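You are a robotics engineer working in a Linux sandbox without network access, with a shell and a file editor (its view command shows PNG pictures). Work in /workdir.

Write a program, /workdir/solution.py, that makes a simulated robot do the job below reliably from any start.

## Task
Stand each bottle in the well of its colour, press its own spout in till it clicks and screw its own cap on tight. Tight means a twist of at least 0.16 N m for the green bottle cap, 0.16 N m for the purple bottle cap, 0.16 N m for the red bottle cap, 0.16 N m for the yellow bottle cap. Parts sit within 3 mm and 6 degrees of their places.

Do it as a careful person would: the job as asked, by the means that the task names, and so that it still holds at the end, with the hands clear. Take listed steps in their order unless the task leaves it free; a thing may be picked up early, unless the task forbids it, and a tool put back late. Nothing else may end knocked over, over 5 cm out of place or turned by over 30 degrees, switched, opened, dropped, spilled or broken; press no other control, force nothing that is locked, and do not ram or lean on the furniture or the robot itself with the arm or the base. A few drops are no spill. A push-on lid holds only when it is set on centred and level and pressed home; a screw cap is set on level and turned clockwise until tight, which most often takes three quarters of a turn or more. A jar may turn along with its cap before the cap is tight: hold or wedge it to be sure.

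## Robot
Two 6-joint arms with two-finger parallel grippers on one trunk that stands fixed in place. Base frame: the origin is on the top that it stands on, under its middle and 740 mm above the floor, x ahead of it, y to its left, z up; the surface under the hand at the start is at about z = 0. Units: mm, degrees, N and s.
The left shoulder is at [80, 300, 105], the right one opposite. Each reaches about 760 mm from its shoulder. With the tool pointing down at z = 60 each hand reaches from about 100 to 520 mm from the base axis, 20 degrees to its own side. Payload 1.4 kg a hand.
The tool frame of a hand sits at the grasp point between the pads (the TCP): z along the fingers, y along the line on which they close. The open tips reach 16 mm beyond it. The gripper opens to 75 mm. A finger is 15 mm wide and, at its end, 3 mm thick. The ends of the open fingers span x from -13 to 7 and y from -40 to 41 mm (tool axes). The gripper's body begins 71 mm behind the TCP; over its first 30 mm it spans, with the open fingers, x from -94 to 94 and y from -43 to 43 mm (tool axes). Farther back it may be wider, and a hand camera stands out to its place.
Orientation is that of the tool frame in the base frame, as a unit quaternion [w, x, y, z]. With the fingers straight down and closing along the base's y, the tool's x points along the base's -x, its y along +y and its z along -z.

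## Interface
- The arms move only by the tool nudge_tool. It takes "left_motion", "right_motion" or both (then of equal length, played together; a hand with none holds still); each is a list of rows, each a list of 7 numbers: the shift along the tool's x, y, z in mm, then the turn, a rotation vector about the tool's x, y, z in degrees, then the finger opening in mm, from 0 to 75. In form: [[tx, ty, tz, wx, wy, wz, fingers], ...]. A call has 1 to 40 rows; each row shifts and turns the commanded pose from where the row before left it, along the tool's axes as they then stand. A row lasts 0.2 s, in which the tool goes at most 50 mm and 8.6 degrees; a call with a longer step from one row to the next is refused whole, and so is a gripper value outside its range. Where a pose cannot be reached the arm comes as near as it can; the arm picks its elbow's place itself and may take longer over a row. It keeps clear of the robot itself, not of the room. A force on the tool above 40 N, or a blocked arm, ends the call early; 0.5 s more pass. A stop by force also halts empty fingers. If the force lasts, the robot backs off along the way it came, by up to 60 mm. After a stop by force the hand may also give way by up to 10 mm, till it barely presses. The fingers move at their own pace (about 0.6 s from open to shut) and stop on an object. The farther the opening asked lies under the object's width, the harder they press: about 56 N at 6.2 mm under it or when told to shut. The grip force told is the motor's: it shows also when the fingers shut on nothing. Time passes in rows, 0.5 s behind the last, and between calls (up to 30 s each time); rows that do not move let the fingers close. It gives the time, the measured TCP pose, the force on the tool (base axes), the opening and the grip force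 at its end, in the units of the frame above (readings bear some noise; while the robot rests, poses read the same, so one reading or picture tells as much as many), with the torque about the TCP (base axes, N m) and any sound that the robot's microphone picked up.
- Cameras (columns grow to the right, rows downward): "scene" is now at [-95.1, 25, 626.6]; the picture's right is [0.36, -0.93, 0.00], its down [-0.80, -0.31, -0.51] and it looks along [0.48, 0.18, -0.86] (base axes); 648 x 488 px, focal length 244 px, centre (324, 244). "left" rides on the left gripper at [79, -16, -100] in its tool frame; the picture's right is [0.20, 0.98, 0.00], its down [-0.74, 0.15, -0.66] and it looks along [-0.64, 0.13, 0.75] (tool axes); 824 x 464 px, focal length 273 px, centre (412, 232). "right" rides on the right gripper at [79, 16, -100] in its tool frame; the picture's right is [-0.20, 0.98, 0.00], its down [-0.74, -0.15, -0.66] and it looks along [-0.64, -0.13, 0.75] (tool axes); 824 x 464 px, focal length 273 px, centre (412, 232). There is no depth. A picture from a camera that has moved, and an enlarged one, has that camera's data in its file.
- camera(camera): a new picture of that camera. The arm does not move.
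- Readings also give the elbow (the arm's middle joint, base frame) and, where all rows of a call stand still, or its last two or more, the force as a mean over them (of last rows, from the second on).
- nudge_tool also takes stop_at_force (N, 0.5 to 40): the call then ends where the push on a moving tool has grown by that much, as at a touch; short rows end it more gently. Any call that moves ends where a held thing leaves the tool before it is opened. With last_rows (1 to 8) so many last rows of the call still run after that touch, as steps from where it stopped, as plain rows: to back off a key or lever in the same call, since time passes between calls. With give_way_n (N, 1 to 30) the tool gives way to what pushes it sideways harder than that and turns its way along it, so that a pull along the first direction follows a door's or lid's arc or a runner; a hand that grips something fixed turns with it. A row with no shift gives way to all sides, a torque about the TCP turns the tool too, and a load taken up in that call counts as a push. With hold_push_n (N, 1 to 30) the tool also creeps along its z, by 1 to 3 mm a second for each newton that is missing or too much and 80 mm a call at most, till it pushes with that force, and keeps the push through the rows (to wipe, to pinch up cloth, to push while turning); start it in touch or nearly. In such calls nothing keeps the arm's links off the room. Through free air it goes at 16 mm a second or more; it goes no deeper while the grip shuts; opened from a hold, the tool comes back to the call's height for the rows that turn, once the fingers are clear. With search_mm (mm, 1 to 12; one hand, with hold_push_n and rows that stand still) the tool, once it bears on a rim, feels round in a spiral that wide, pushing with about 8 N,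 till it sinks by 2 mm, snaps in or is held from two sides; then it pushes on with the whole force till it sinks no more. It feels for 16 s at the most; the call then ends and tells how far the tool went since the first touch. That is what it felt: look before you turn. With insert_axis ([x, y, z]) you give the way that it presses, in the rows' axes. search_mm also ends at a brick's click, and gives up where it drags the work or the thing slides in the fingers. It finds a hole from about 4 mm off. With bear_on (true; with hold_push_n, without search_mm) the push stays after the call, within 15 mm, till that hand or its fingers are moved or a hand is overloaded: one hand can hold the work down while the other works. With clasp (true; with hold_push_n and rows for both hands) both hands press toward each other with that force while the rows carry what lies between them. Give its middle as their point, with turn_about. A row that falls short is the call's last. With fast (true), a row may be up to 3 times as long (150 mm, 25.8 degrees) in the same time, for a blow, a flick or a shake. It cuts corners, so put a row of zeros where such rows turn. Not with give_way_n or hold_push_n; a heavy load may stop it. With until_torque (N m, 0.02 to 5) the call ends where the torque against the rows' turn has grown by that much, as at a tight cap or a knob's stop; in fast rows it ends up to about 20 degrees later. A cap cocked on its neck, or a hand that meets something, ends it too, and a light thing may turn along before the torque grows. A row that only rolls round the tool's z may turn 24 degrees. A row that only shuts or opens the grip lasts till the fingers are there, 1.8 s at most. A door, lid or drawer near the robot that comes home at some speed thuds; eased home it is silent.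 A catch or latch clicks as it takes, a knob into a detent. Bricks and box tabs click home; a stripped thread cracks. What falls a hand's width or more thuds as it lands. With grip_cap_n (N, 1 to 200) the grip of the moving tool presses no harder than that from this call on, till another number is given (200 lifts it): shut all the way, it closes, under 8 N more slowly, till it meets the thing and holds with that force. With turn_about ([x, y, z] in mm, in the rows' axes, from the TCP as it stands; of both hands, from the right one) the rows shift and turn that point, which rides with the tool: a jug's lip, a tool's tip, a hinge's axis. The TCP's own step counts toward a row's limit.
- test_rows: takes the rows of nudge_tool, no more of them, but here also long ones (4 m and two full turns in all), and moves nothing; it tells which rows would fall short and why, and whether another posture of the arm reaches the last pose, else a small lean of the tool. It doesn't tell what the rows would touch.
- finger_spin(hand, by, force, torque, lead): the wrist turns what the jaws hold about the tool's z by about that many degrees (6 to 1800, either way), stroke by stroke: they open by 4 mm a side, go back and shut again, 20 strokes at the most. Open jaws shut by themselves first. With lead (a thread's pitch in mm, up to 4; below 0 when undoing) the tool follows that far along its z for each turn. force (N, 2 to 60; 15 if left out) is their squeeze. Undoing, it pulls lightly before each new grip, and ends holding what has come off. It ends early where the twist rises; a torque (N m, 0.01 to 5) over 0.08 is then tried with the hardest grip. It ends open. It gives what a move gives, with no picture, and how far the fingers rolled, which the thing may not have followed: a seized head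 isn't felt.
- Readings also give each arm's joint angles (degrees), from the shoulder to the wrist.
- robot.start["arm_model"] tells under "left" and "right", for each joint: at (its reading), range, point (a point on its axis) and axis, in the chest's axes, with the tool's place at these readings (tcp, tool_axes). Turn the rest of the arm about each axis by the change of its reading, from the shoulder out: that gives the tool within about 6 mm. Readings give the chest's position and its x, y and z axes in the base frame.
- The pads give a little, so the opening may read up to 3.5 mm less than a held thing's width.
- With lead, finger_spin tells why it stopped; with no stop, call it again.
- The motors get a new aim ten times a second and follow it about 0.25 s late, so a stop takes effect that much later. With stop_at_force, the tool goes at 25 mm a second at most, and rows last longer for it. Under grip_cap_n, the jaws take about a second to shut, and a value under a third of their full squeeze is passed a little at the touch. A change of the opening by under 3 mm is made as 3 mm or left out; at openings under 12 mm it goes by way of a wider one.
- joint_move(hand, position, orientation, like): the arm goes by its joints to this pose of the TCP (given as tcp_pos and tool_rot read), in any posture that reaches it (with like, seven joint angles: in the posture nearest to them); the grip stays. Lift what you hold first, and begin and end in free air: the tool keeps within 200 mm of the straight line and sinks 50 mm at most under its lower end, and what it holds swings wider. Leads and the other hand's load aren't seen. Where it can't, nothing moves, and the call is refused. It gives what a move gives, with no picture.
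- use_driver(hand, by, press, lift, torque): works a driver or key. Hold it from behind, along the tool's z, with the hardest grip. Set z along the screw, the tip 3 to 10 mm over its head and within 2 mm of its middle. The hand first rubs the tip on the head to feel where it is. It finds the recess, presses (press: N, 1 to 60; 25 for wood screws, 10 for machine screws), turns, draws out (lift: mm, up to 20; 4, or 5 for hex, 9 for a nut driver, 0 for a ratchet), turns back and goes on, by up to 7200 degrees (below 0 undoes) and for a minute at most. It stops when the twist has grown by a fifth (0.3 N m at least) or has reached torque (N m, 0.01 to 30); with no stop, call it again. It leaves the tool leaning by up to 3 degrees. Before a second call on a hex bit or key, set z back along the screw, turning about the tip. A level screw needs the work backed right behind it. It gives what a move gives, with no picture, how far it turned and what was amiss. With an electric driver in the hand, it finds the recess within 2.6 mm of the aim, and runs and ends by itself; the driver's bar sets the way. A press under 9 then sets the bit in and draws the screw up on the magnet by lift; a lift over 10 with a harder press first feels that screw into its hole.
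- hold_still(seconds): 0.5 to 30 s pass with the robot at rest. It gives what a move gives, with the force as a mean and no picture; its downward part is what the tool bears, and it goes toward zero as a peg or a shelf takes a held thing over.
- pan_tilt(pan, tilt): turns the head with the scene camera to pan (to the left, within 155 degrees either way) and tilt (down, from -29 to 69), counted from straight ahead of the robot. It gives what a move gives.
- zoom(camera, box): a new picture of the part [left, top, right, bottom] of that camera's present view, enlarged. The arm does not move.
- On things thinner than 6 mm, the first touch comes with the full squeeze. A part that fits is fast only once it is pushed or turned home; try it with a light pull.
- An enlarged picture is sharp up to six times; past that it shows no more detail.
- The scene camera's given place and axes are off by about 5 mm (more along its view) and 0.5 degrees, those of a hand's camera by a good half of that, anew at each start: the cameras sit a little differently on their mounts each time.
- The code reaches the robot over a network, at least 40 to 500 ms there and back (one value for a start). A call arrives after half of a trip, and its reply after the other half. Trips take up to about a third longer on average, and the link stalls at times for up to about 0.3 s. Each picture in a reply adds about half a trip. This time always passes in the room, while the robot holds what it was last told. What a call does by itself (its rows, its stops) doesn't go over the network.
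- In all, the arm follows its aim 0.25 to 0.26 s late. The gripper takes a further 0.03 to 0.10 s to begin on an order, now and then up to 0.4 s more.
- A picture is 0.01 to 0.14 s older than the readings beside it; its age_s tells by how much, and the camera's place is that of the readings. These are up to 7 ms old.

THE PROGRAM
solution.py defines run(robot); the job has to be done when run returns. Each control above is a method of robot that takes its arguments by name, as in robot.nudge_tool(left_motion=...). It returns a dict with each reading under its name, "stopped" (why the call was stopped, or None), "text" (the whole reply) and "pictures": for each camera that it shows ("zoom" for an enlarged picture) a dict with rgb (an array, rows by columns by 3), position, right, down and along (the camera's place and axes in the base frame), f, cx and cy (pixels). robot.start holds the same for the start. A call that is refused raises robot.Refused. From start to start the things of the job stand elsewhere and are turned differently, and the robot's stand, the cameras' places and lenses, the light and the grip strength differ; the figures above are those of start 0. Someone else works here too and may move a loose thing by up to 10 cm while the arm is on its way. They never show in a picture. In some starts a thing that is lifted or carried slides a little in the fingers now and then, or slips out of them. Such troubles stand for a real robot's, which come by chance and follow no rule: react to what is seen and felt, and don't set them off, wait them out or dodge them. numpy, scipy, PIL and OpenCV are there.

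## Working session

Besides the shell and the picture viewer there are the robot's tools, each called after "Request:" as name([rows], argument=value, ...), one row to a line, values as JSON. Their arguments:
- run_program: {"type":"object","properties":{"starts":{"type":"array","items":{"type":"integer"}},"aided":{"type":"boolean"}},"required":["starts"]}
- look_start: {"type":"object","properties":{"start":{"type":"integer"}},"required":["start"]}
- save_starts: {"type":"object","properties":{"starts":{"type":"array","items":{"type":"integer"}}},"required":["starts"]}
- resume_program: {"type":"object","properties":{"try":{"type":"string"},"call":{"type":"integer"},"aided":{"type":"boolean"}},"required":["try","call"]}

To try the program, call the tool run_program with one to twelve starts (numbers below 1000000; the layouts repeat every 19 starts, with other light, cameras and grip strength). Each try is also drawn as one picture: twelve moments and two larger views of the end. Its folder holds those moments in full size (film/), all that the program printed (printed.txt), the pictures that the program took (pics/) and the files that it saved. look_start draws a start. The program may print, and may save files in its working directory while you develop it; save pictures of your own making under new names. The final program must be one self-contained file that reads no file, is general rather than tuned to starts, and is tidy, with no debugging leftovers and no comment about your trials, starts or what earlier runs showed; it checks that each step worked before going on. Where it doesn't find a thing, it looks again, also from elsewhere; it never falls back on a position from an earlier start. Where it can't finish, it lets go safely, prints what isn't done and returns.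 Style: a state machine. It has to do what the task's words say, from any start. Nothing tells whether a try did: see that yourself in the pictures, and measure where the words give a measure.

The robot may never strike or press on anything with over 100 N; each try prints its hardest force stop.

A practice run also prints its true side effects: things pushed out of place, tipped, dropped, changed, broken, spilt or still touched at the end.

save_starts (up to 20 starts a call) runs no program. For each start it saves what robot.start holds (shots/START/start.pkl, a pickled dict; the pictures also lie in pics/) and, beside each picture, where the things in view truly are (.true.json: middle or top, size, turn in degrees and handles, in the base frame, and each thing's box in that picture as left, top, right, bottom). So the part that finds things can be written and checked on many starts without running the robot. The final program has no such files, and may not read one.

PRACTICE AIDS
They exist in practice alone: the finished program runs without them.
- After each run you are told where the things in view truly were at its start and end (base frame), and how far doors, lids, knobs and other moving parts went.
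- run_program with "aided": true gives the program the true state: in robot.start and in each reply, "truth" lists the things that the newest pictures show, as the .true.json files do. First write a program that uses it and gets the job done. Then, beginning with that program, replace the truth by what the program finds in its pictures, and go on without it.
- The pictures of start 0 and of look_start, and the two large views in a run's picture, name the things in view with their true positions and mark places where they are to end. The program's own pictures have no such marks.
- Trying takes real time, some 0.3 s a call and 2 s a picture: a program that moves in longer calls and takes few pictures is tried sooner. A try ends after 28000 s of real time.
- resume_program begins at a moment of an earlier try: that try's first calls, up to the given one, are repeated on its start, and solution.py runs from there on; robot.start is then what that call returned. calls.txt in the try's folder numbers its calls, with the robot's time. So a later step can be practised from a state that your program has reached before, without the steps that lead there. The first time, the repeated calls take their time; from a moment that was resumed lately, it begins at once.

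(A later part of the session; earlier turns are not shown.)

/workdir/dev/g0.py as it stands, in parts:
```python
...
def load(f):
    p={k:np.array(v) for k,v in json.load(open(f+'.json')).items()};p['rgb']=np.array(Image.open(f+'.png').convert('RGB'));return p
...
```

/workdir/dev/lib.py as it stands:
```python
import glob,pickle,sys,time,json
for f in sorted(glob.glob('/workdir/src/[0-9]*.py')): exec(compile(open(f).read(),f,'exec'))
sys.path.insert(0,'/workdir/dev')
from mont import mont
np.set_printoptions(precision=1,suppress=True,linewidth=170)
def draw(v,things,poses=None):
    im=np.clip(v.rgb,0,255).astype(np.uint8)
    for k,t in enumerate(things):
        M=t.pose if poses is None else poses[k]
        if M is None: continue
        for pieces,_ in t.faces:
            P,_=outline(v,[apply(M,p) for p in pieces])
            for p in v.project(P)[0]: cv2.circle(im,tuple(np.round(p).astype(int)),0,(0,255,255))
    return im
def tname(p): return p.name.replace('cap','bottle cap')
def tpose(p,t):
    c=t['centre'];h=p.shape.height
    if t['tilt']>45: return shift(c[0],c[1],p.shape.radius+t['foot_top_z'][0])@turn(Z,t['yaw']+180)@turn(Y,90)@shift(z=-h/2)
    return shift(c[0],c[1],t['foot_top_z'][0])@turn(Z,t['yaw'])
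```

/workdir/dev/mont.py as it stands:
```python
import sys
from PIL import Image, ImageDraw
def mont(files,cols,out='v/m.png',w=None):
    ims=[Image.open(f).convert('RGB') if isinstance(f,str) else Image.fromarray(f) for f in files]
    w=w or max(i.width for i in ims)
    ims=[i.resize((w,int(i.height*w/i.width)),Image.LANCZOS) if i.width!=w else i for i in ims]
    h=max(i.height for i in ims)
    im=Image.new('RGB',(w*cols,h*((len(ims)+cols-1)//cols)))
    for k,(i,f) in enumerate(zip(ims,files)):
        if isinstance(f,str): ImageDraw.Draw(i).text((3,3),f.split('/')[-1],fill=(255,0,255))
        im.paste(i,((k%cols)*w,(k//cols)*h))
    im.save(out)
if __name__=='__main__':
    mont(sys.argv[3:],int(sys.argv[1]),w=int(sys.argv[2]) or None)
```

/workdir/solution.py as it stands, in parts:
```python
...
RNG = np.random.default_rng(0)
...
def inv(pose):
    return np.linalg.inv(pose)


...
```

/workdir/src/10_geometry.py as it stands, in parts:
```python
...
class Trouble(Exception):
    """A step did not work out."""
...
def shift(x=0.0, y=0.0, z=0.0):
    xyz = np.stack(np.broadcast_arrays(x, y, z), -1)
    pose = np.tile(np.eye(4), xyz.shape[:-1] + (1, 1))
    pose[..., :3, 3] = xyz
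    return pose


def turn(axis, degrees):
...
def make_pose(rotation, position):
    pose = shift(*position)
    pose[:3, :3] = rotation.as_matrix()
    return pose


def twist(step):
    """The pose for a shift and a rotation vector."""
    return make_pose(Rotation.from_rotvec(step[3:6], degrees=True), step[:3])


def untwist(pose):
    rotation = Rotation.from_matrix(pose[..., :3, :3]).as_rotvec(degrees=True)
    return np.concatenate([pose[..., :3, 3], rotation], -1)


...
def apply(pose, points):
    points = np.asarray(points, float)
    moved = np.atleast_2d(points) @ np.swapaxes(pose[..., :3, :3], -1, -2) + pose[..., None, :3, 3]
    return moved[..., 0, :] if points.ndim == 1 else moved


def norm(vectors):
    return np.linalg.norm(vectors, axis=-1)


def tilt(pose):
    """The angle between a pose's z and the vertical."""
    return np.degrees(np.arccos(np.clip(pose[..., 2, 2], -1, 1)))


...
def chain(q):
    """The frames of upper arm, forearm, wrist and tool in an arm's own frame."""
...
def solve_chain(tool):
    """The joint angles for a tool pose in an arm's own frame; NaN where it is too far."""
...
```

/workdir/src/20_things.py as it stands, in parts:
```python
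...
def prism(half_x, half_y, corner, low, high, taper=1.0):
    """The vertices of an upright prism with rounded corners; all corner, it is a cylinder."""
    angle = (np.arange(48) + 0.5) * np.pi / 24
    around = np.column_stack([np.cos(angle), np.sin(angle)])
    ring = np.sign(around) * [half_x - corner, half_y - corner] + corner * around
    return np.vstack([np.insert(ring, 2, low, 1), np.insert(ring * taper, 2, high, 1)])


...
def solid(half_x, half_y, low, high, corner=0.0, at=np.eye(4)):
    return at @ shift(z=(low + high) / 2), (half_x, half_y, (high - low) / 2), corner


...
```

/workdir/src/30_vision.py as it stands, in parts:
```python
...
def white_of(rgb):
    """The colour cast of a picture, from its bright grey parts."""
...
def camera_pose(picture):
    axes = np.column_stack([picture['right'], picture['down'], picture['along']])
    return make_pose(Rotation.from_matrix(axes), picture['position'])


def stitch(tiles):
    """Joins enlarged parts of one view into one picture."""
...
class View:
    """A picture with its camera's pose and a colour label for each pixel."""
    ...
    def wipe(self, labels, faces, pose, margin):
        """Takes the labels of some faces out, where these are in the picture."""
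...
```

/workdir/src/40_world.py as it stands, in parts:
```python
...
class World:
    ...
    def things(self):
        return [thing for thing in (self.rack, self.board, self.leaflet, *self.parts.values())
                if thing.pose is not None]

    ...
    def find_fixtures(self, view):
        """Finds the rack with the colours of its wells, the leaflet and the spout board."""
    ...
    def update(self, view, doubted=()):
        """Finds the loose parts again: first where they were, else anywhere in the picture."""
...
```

```bash
cd /workdir; cat > src/50_arm.py <<'E'


# ---------------------------------------------------------------- an arm

LOWEST = np.array([-140, -30, -66, -86.5, -80, -115])           # joint limits, with some reserve
HIGHEST = np.array([140, 112, 80, 86.5, 80, 115])
STIFFNESS = np.array([80, 80, 80, 10, 10, 10])                  # of the joints, N m / rad
OPEN = 75.0

# How far an arm may truly be from its readings: its stand, its joints' zeros, its hand, three
# sags under its own weight, and what changes from one posture to the next.
ERROR_SPREAD = np.array([12, 12, 4, 0.6, 0.6, 1, 0.5, 1, 1, 3, 3, 3, 3, 3, 3, 1, 1, 1, 0.3, 0.7, 0.4,
                         0.5, 0.5, 0.5, 0.12, 0.12, 0.12])
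STAND, ZEROS, HAND, SAG, PASSING = (slice(*ends) for ends in ((0, 6), (6, 12), (12, 18), (18, 21), (21, 27)))


def finger_pieces(width, back=-4.0):
    """The two fingers as convex pieces in the tool's frame, from their tips to z = back."""
    thick, edge = 2.7 + 0.168 * (16 - back), -4.3 - 0.907 * (16 - back)
    corners = np.array([[7, 0, 15.1], [6.1, 0, 16], [6.1, 2.7, 16], [7, 2.7, 15.1], [-4.3, 0, 16], [-4.3, 2.7, 16],
                        [7, 0, back], [7, thick, back], [edge, 0, back], [edge, thick - 1, back]])
    return [(corners + [0, width / 2, 0]) * [1, side, 1] for side in (1, -1)]


class Arm:
    """Moves one arm, and learns from its camera where its hand truly is."""

    def __init__(self, robot, side):
        self.robot, self.side = robot, side
        self.sign = 1 if side == 'left' else -1
        self.base = shift(60, 300 * self.sign, 105)
        self.reply = robot.start
        self.aim = self.reading                                 # the commanded pose
        self.aim_known = True
        self.bias = np.zeros(6)                                 # what the joints' aims must lead by
        self.opening = OPEN
        picture = robot.start['pictures'][side]
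        self.mount, self.white = inv(self.reading) @ camera_pose(picture), white_of(picture['rgb'])
        self.errors, self.covariance = np.zeros(len(ERROR_SPREAD)), np.diag(ERROR_SPREAD**2)
        self.calibrated = False

    @property
    def reading(self):
        rotation = Rotation.from_quat(np.roll(self.reply[self.side + '_tool_rot'], -1))
        return make_pose(rotation, self.reply[self.side + '_tcp_pos'])

    @property
    def q(self):
        return solve_chain(inv(self.base) @ self.reading)

    @property
    def pose(self):
        return self.tool(self.q)

    @property
    def width(self):
        return self.reply[self.side + '_grip_width']

    def joint_errors(self, q, errors):
        shoulder, pitch, yaw = np.radians([q[..., 1], q[..., 1:4].sum(-1), q[..., 4]])
        sag = np.zeros_like(q)
        sag[..., [1, 3, 4]] = np.stack([np.sin(shoulder), np.cos(pitch) * np.cos(yaw), np.sin(pitch) * np.sin(yaw)], -1)
        return errors[ZEROS] + sag * np.insert(errors[SAG], [0, 1, 3], 0)

    def frames(self, q, errors=None):
        """The true frames of upper arm, forearm, wrist and tool at these joint readings."""
        errors = self.errors if errors is None else errors
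        *links, tool = self.base @ twist(errors[STAND]) @ np.array(chain(q + self.joint_errors(q, errors)))
        return *links, tool @ twist(errors[HAND] + errors[PASSING])

    def tool(self, q, errors=None):
        return self.frames(q, errors)[3]

    def joints(self, pose):
        """The joint readings at which the tool truly has this pose."""
        stand, hand = self.base @ twist(self.errors[STAND]), twist(self.errors[HAND] + self.errors[PASSING])
        q = solve_chain(inv(stand) @ pose @ inv(hand))
        return q - self.joint_errors(q - self.joint_errors(q, self.errors), self.errors)

    def camera_doubt(self, q):
        """How the camera's pose depends on the arm's errors, and its covariance."""
        poses = np.array([self.tool(q, self.errors + step) @ self.mount
                          for step in np.vstack([0 * self.errors, 0.01 * np.eye(len(self.errors))])])
        slope = untwist(poses[1:] @ inv(poses[0]))
        slope[:, :3] = poses[1:, :3, 3] - poses[0, :3, 3]
        slope = slope.T / 0.01
        return slope, slope @ self.covariance @ slope.T

    def forget_posture(self):
        self.errors[PASSING] = self.covariance[PASSING] = self.covariance[:, PASSING] = 0
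        drift = 0.0002 * ERROR_SPREAD**2
        drift[PASSING] = ERROR_SPREAD[PASSING]**2
        self.covariance += np.diag(drift)

    def learn(self, fit):
        """Takes in where a picture showed the camera to be (a Kalman update)."""
        slope, doubt = self.camera_doubt(self.q)
        gain = self.covariance @ slope.T @ inv(doubt)
        self.errors += gain @ fit.step
        self.covariance -= gain @ (doubt - fit.covariance) @ gain.T

    def view(self, points=None, margin=0.0):
        """A picture from the hand, enlarged to the given points and a margin round them."""
        self.reply, picture = take_picture(self.robot, self.side, self.pose @ self.mount, points, margin)
        view = View(picture, self.white, self.pose @ self.mount)
        view.wipe(view.labels, [(finger_pieces(self.width, -50), DARK | PLAIN)], self.pose, 1)
        return view

    def command(self, path, openings=None, **options):
        """Sends joint aims, one to a row. Says whether all rows were played."""
        poses = self.base @ chain(path)[3]
        openings = np.broadcast_to(self.opening if openings is None else openings, len(poses))
        self.opening, self.heard = float(openings[-1]), ''
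        steps = untwist(inv(np.concatenate([[self.aim], poses[:-1]])) @ poses)
        rows = np.column_stack([steps, openings]).tolist()
        for first in range(0, len(rows), 40):
            self.reply = self.robot.nudge_tool(**{self.side + '_motion': rows[first:first + 40]}, **options)
            self.heard += self.reply['text']
            if self.reply['stopped'] or any('out of reach' in key for key in self.reply):
                self.aim, self.aim_known = self.reading, False
                return False
        self.aim = poses[-1]
        return True

    def rows_through(self, corners, pace=25.0):
        """Joint aims from the present one through the corners, at most `pace` mm apart."""
        rows = [solve_chain(inv(self.base) @ self.aim)]
        for corner in corners:
            poses = chain(np.linspace(rows[-1], corner, 9))[3]
            steps = untwist(inv(poses[:-1]) @ poses[1:])
            count = 8 * max(norm(steps[:, :3]).max() / pace, norm(steps[:, 3:]).max() / 7.5)
            count = max(count, np.abs(corner - rows[-1]).max() / 7.5, 1)
            rows += list(np.linspace(rows[-1], corner, int(np.ceil(count)) + 1)[1:])
        return np.array(rows[1:])

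    def move(self, corners, pace=25.0):
        if not np.isfinite(corners).all():
            raise Trouble('a pose is out of reach')
        if not self.command(self.rows_through(list(corners) + [corners[-1]], pace)):
            raise Trouble(f'the {self.side} arm was stopped: {self.reply["stopped"]}')

    def follow(self, path):
        """Travels along a planned way, resting a moment at each corner."""
        self.bias = np.zeros(6)
        self.move(np.repeat(path, 2, 0))
        if not self.aim_known:
            goal = self.base @ chain(path[-1])[3]
            self.reply = self.robot.joint_move(
                hand=self.side, position=goal[:3, 3].tolist(),
                orientation=np.roll(Rotation.from_matrix(goal[:3, :3]).as_quat(), 1).tolist())
            self.aim, self.aim_known = goal, True

    def slide(self, goal, pace=8.0):
        """Moves the tool along a straight line."""
        start = self.pose
        step = untwist(inv(start) @ goal)
        shares = np.linspace(0, 1, int(norm(step[:3]) / pace) + 2)[1:]
        self.move(self.joints(np.array([start @ twist(share * step) for share in shares])) + self.bias, 2 * pace)

    def settle(self, goal, tolerance, tries=8):
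        """Works the tool onto a pose against the joints' friction."""
        for _ in range(tries):
            miss = untwist(inv(self.pose) @ goal)
            if norm(miss[:3]) < tolerance and norm(miss[3:]) < 0.7:
                break
            self.bias = np.clip(self.bias + 0.6 * (self.joints(goal) - self.q), -2.5, 2.5)
            self.move([self.joints(goal) + self.bias])

    def lead_for(self, q, force):
        """How far the joints' aims must lead for the tool to push with this force."""
        moved = self.tool(q + 0.01 * np.eye(6))[:, :3, 3] - self.tool(q)[:3, 3]
        return np.degrees(np.asarray(force) @ (moved.T / np.radians(0.01) / 1000) / STIFFNESS)

    def grip(self, opening, **options):
        self.command([solve_chain(inv(self.base) @ self.aim)] * 3, opening, **options)
E
cat >> src/30_vision.py <<'E'


def take_picture(robot, camera, pose, points=None, margin=0.0):
    """A camera's whole picture, or the part that shows the points with a margin, enlarged."""
    if points is None:
        reply = robot.camera(camera=camera)
        return reply, reply['pictures'][camera]
    whole = robot.start['pictures'][camera]
    size = np.array(whole['rgb'].shape[1::-1])
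    local = apply(inv(pose), np.atleast_2d(points))
    depth = np.maximum(local[:, 2:], 30)
    low, high = (np.clip(size / 2 + whole['f'] * (local[:, :2] + way) / depth, 0, size) for way in (-margin, margin))
    low, high = low.min(0), high.max(0)
    half = size / 2 * np.clip(((high - low) / size).max(), 1 / 6, 1)
    middle = np.clip((low + high) / 2, half, size - half)
    reply = robot.zoom(camera=camera, box=[round(edge) for edge in (*(middle - half), *(middle + half))])
    return reply, reply['pictures']['zoom']
E
cat > src/60_planner.py <<'E'


# ---------------------------------------------------------------- planning

FAR = 40.0                      # clearances are not told apart beyond this
TRAVEL_GAP, WORK_GAP = 14.0, 2.5
JOINT_TRAVEL = np.array([6, 5, 4, 3, 2.5, 1.2])                 # rough mm for each degree


def hand_spheres(sign, opening):
    """Spheres (x, y, z, radius) that cover a hand, in the tool's frame."""
    spheres = []
    for z in (14.6, 10, 4, -4, -14, -26, -40, -56):
        radius = np.interp(z, (-56, -15, 16), (13, 5, 1.3))
        edge = -4.3 - 0.907 * (16 - z) if z > -50 else -98
        spheres += [[x, side * (opening / 2 + radius), z, radius] for side in (1, -1)
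                    for x in np.linspace(edge + 1.3 * radius, 7 - radius, 3 + (z < -20))]
    spheres += [[x, y, -76, 14] for x in (-84, -58, -32, -5) for y in (-38, 0, 38)]
    spheres += [[x, -sign * y, -107, 12] for x, y in ((10, 6), (35, 10), (60, 14))]
    return np.array(spheres + [[-44, 0, -108, 36], [-44, 0, -160, 40], [87, -sign * 17, -109, 22]])


LINK_SPHERES = (np.array([[0, 0, 130, 45], [0, 0, 200, 50], [0, 0, 264, 62]]),
                np.array([[60, 0, 55, 42], [125, 0, 60, 38], [185, 0, 60, 38]]),
                np.array([[0, 0, 0, 45], [74, 0, 50, 40]]))


def robot_solids(other):
    upper, fore, _, tool = other.frames(other.q)
    solids = [solid(58, 58, 0, 50, 58), solid(32, 32, 0, 700, 32),
              solid(60, 60, 0, 320, 60, upper), solid(165, 45, -40, 105, 0, fore @ shift(125)),
              solid(105, 65, -270, 18, 0, tool @ shift(-5))]
    for y in (300, -300):
        solids += [solid(42, 105, 0, 22, 0, shift(60, y)), solid(60, 60, 0, 140, 60, shift(65, y))]
    return solids


def skin(shape):
    """Points all over a part, as spheres without size."""
    points = [apply(at, prism(half[0], half[1], corner, -half[2] * share, half[2] * share)[3::6])
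              for at, half, corner in shape.solids for share in ((1, 0.33) if half[2] > 15 else (1,))]
    return np.insert(np.vstack(points), 3, 0, 1)


class Space:
    """The room that one arm has to move in, with a part in its hand or not."""

    def __init__(self, world, arm, other, ignore=(), load=None, held=None):
        self.arm, self.load, self.held = arm, load, held
        self.solids = robot_solids(other)
        for thing in world.things():
            if thing not in ignore and thing.held is None:
                self.solids += [(thing.pose @ at, half, corner) for at, half, corner in thing.shape.solids]
        if world.leaflet.pose is not None and world.rack.pose is not None:
            wall = apply(inv(world.rack.pose) @ world.leaflet.pose, [0, 195, 0])[1]
            self.solids.append(solid(2000, 200, 0, 2000, 0, world.rack.pose @ shift(y=wall + 200 * np.sign(wall))))

    def distances(self, centres, radii):
        """From each sphere to the nearest solid."""
        points, radii = centres.reshape(-1, 3), np.broadcast_to(radii, centres.shape[:-1]).ravel()
        gaps = np.full(len(points), FAR)
        low, high = (points - radii[:, None] - FAR).T.copy(), (points + radii[:, None] + FAR).T.copy()
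        for at, half, corner in self.solids:
            extent = np.abs(at[:3, :3]) @ half
            near = np.flatnonzero(low[Z] < at[Z, 3] + extent[Z])
            for axis in (X, Y):
                near = near[(low[axis, near] < at[axis, 3] + extent[axis]) & (high[axis, near] > at[axis, 3] - extent[axis])]
            if len(near):
                over = np.abs((points[near] - at[:3, 3]) @ at[:3, :3]) - half
                flat = over[:, :2] + corner
                aside = norm(np.maximum(flat, 0)) + np.minimum(flat.max(1), 0) - corner
                gap = np.hypot(np.maximum(aside, 0), np.maximum(over[:, 2], 0)) + np.minimum(np.maximum(aside, over[:, 2]), 0)
                gaps[near] = np.minimum(gaps[near], gap - radii[near])
        return gaps.reshape(centres.shape[:-1])

    def clearances(self, q, opening):
        """For each posture, the gap to the things and the robot itself, and the gap to the table."""
        frames = self.arm.frames(q)
        hand = hand_spheres(self.arm.sign, opening)
        if self.load is not None:
            points = skin(self.load.shape)
            hand = np.vstack([hand, np.column_stack([apply(self.held, points[:, :3]), points[:, 3]])])
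        spheres = (*LINK_SPHERES, hand)
        centres = np.concatenate([apply(frame, group[:, :3]) for frame, group in zip(frames, spheres)], 1)
        radii = np.vstack(spheres)[:, 3]
        beside = apply(inv(frames[0]) @ frames[3], hand[:, :3])
        beside[..., Z] -= np.clip(beside[..., Z], 0, 264)
        own = (norm(beside) - hand[:, 3] - 45).min(1)
        return np.minimum(self.distances(centres, radii).min(1), own), (centres[..., Z] - radii).min(1)

    def gaps(self, q, opening):
        """For each posture, the least gap; far below 0 where it isn't allowed at all."""
        gaps = np.full(len(q), -99.0)
        allowed = joint_reserve(q) > -1
        if self.load is not None and self.load.kind == 'bottle' and self.load.upright:
            allowed[allowed] = tilt(self.arm.tool(q[allowed]) @ self.held) < 16
        if allowed.any():
            gaps[allowed] = np.minimum(*self.clearances(q[allowed], opening))
        return gaps

    def route(self, goal, opening, gap=TRAVEL_GAP):
        """Joint-space corners of a free way to the goal, or None. Near its ends the gap may be less."""
        ends = np.array([np.clip(self.arm.q, LOWEST, HIGHEST), goal])
        end_gaps, end_places = self.gaps(ends, opening), self.arm.tool(ends)[:, :3, 3]
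        if end_gaps[1] < 0:
            return None

        def free(q):
            away = norm(self.arm.tool(q)[:, None, :3, 3] - end_places)
            return self.gaps(q, opening) >= np.minimum(gap, (end_gaps - 1 + 0.15 * away).min(1))

        def joined(a, b):
            return free(np.linspace(a, b, int(norm((b - a) * JOINT_TRAVEL) / 10) + 3)).all()

        if joined(*ends):
            return ends[1:]
        for count in (60, 150, 300):
            shares = np.clip(RNG.uniform(-0.3, 1.3, (12 * count, 1)), 0, 1)
            spread = RNG.uniform(0.1, 1, shares.shape) * [14, 18, 22, 28, 22, 30] * (count / 60)**0.4
            nodes = ends[0] + shares * (ends[1] - ends[0]) + spread * (RNG.normal(size=spread.shape) - [0, 0.4, 0, 0, 0, 0])
            nodes = np.vstack([ends, nodes[free(nodes)][:count]])
            lengths = norm((nodes[:, None] - nodes) * JOINT_TRAVEL) + 25
            checked = set()
            for _ in range(2 * count):
                distance, before = dijkstra(lengths, indices=0, return_predecessors=True)
                if np.isinf(distance[1]):
                    break
                way = [1]
                while way[0]:
                    way.insert(0, before[way[0]])
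                for a, b in zip(way, way[1:]):
                    if (a, b) not in checked and not joined(nodes[a], nodes[b]):
                        lengths[a, b] = lengths[b, a] = np.inf
                        break
                    checked.add((a, b))
                else:
                    return nodes[way[1:]]
        return None


def joint_reserve(q):
    return np.nan_to_num(np.minimum(q - LOWEST, HIGHEST - q).min(-1), nan=-99)


class Hold:
    """A way to hold a part, at each of the spins about its axis that come to the same.

    The fingers close on the axis at `height`, `depth` along them; a lean above 0 puts the
    hand's camera low.
    """

    def __init__(self, width, height, depth, lean, spins, cost, across=1.0):
        self.width, self.lean, self.cost = width, lean, cost
        self.tools = shift(z=height) @ turn(Z, spins) @ turn(Y, 180 - lean) @ shift(-across, 0, -depth)


ANY_SPIN, SQUARE_SPINS = np.arange(0, 360, 15), np.arange(0, 360, 90)
HOLDS = {
    'bottle': [Hold(36, 57, 0, lean, SQUARE_SPINS, abs(lean - 25) / 30, -2) for lean in range(-40, 91, 10)]
    + [Hold(23, 81, 9, lean, SQUARE_SPINS + spin, 3 + abs(lean - 30) / 40)
       for lean in range(10, 91, 10) for spin in range(0, 90, 15)],
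    'spout': [Hold(20.4, 14.5, 10, lean, ANY_SPIN, abs(lean - 65) / 25 if lean > -10 else 2.5 + abs(lean + 55) / 20)
              for lean in range(-90, 121, 10)],
    'cap': [Hold(32, 30, 5, lean, ANY_SPIN, abs(lean - 60) / 30 if lean > -10 else 1.5 + abs(lean + 55) / 30)
            for lean in range(-90, 121, 10)]}
RISES = np.array([0, 8, 20, 35])
SPARE = (14.0, 7.0)             # how much wider than a part the fingers open, by choice and at least


def hold_costs(space, pose, holds):
    """What each hold costs at each spin, for a part at this pose, and the opening to come with."""
    tools = pose @ np.array([hold.tools for hold in holds])
    q = space.arm.joints(shift(z=RISES) @ tools[:, :, None])
    reserve = joint_reserve(q).min(-1)
    roll = np.degrees(np.arcsin(np.minimum(np.abs(tools[..., Z, Y]), 1)))
    widths = np.array([[hold.width] for hold in holds]) + 0 * roll
    costs, openings = np.full(roll.shape, np.inf), np.zeros(roll.shape)
    for width in np.unique(widths):
        for spare, penalty in zip(SPARE, (0, 1.5)):
            rest = (widths == width) & (reserve > 1) & (roll < 35) & np.isinf(costs)
            if rest.any():
                gap, table = (gaps.reshape(-1, len(RISES)).min(1)
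                              for gaps in space.clearances(q[rest].reshape(-1, 6), width + spare))
                costs[rest] = np.where((gap > WORK_GAP) & (table > 0.5), penalty + 4 * np.exp(-np.abs(gap) / 6), np.inf)
                openings[rest] = width + spare
    with np.errstate(invalid='ignore'):
        strain = np.nan_to_num((q[:, :, 0, 4] / 70)**2 + (q[:, :, 0, 5] / 130)**2)
    return costs + 3 * np.exp(-np.maximum(reserve, 0) / 4) + roll / 8 + strain, openings
E
cat > dev/t_plan.py <<'E'
exec(open('dev/lib.py').read())
import os
class Rob:
    def __init__(s,n): s.start=pickle.load(open(f'shots/{n}/start.pkl','rb'))
def setq(a,q):
    M=a.base@chain(np.array(q,float))[3];a.reply={a.side+'_tcp_pos':M[:3,3],a.side+'_tool_rot':np.roll(Rotation.from_matrix(M[:3,:3]).as_quat(),1),a.side+'_grip_width':75};a.aim=M
def world(s):
    f=f'data/w{s}.pkl';d=pickle.load(open(f'data/m{s}.pkl','rb'))
    if not os.path.exists(f):
        p=stitch(d['tiles']);v=View(p,white_of(d['full']['rgb']),camera_pose(p));w=World();w.find_fixtures(v);w.update(v)
        e=np.median([p.middle-d['truth'][tname(p)]['centre'] for p in w.parts.values() if p.pose is not None and tname(p) in d['truth']],0)
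        P={t.name:shift(-e[0],-e[1])@t.pose for t in w.things()}
        P.update({p.name:tpose(p,d['truth'][tname(p)]) for p in w.parts.values() if tname(p) in d['truth']});pickle.dump(P,open(f,'wb'))
    P=pickle.load(open(f,'rb'));w=World()
    for t in (w.rack,w.board,w.leaflet,*w.parts.values()): t.pose=P.get(t.name)
    w.wells={c:shift(x,0,WELL_FLOOR) for c,x in zip(COLOURS,WELL_X)}
    r=Rob(s);arms=[Arm(r,h) for h in('left','right')]
    for a in arms: setq(a,[58*a.sign,-20,12,82,0,0])
    return w,arms
if __name__=='__main__':
  for s in map(int,sys.argv[1:]):
    t0=time.time();w,arms=world(s);out=[]
    for kind,z in(('bottle',0),('spout',NECK_TOP-PLUG_LENGTH+3),('cap',CAP_SEAT+8)):
        todo=[w.parts[kind,c] for c in COLOURS]
        while todo:
            R=[]
            for p in todo:
                T=w.rack.pose@w.wells[p.colour]@shift(z=z)
                for a,o in(arms,arms[::-1]):
                    sp=Space(w,a,o,[p]+[w.parts[k,p.colour] for k in('bottle','spout')]*0);H=HOLDS[kind]
                    A=hold_costs(sp,p.pose,H)[0].min(1)
                    sp=Space(w,a,o,[p]+[w.parts['bottle',p.colour]]*(kind=='spout'));B=hold_costs(sp,T,H)[0].min(1)
                    C=A+B+[h.cost for h in H];i=C.argmin();R.append((C[i],p,a.side[0],H[i],T,A.min()))
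            c,p,side,h,T,_=min(R,key=lambda r:r[0])
            out.append(f'{p.colour[0]}{kind[0]}:{side}{h.lean}{"n"*(h.width==23)}/{c:.0f}' if c<99 else f'{p.colour[0]}{kind[0]}:STAGE({min(r[5] for r in R if r[1] is p):.0f})')
            p.pose=T;todo.remove(p)
    print(s,f'{time.time()-t0:.0f}s',' '.join(out))
E
python3 dev/t_plan.py $(seq 0 18)
```

```text
0 6s rb:l20/1 pb:l30/1 gb:l40/1 yb:l60n/4 ys:r70/1 rs:l80/4 gs:STAGE(1) ps:STAGE(inf) yc:r70/1 rc:l80/2 gc:l60/2 pc:STAGE(inf)
1 6s rb:l20/1 yb:l20/1 gb:l40/1 pb:l20/1 ps:l70/2 gs:l-60/5 rs:STAGE(1) ys:STAGE(inf) gc:l60/1 rc:r70/1 yc:r90/2 pc:STAGE(inf)
2 5s gb:l30/1 pb:r20/1 rb:r20/1 yb:r10/1 gs:r60/3 ys:r-50/4 ps:STAGE(inf) rs:STAGE(inf) gc:r-70/6 pc:STAGE(1) rc:STAGE(inf) yc:STAGE(inf)
3 5s pb:l30/1 rb:l20/1 gb:l20/1 yb:l50n/4 ys:r60/1 rs:r80/2 gs:STAGE(inf) ps:STAGE(0) pc:r60/1 yc:l80/2 rc:l60/3 gc:l-60/4
4 5s rb:l20/1 gb:l20/1 pb:l50/2 yb:STAGE(inf) ps:r70/1 gs:l70/1 rs:l-50/6 ys:STAGE(0) yc:r70/1 pc:l80/2 rc:l-50/6 gc:STAGE(0)
5 5s yb:l20/0 gb:l20/1 pb:l20/1 rb:l20/1 ps:r60/1 rs:l70/1 gs:l-60/9 ys:STAGE(0) yc:r70/3 gc:l90/3 pc:r-50/3 rc:r70/4
6 5s pb:l20/1 yb:l20/1 rb:l30/1 gb:l20/1 ys:r70/1 ps:r80/2 rs:l-60/6 gs:STAGE(0) gc:l90/3 pc:r90/4 rc:r-60/4 yc:r-70/5
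7 5s pb:l20/1 gb:l30/1 rb:l50/2 yb:l70n/5 rs:r70/2 ps:r80/3 ys:l-50/4 gs:STAGE(0) rc:l70/1 yc:r90/4 gc:STAGE(0) pc:STAGE(0)
8 5s pb:l20/1 gb:r20/1 rb:r20/1 yb:r40/1 gs:STAGE(inf) ps:STAGE(inf) rs:STAGE(inf) ys:STAGE(0) gc:r60/2 yc:r-60/4 pc:r-40/5 rc:STAGE(inf)
9 5s gb:l30/1 yb:l40/1 rb:l50/2 pb:l70n/4 ps:l70/1 ys:l-70/7 gs:STAGE(0) rs:STAGE(0) rc:r70/2 gc:l90/2 yc:r90/3 pc:l90/5
10 5s yb:l20/0 rb:l30/1 gb:l40/1 pb:l40/1 ps:l80/2 rs:l-50/6 ys:l-70/6 gs:STAGE(0) rc:r60/1 yc:r60/1 gc:l60/1 pc:STAGE(1)
11 5s yb:l30/1 rb:l20/1 gb:l60/2 pb:l70n/6 ys:l70/2 gs:l80/2 ps:r80/2 rs:STAGE(0) rc:r70/1 gc:l90/2 yc:l60/2 pc:STAGE(0)
12 5s yb:l30/0 rb:l20/1 gb:l40/1 pb:l40/2 ps:r70/1 ys:l70/1 gs:r60/2 rs:l80/3 yc:r90/2 rc:r-50/3 pc:l70/4 gc:STAGE(0)
13 5s rb:l20/1 yb:l20/1 gb:l30/1 pb:l40/1 ps:l70/1 gs:STAGE(1) rs:STAGE(inf) ys:STAGE(1) gc:l60/1 pc:r60/1 rc:r60/1 yc:r-50/3
14 5s rb:r20/1 pb:r20/1 yb:r20/1 gb:l30/2 rs:r60/1 gs:r60/3 ps:r-50/6 ys:STAGE(0) pc:r70/2 gc:STAGE(inf) rc:STAGE(inf) yc:STAGE(inf)
15 6s rb:l30/1 pb:l20/1 gb:l30/1 yb:l60/2 ps:r70/1 gs:r80/2 rs:STAGE(0) ys:STAGE(inf) pc:r80/3 rc:r-50/3 gc:STAGE(3) yc:STAGE(1)
16 5s gb:l20/1 pb:l20/1 yb:l20/1 rb:l20/1 ps:l70/3 gs:STAGE(inf) rs:STAGE(inf) ys:STAGE(0) yc:l60/3 pc:l70/4 gc:l-70/5 rc:STAGE(0)
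17 5s rb:l20/1 gb:l30/1 pb:l20/1 yb:l20/1 rs:r70/1 gs:r70/1 ps:r70/4 ys:l-60/5 rc:l60/1 gc:l60/2 pc:l90/2 yc:r80/3
18 5s yb:l20/1 gb:l20/1 rb:l20/1 pb:l50/2 gs:l70/0 ps:r70/1 ys:l70/2 rs:l-60/7 pc:r70/2 gc:l-60/3 yc:r-60/4 rc:STAGE(inf)
```

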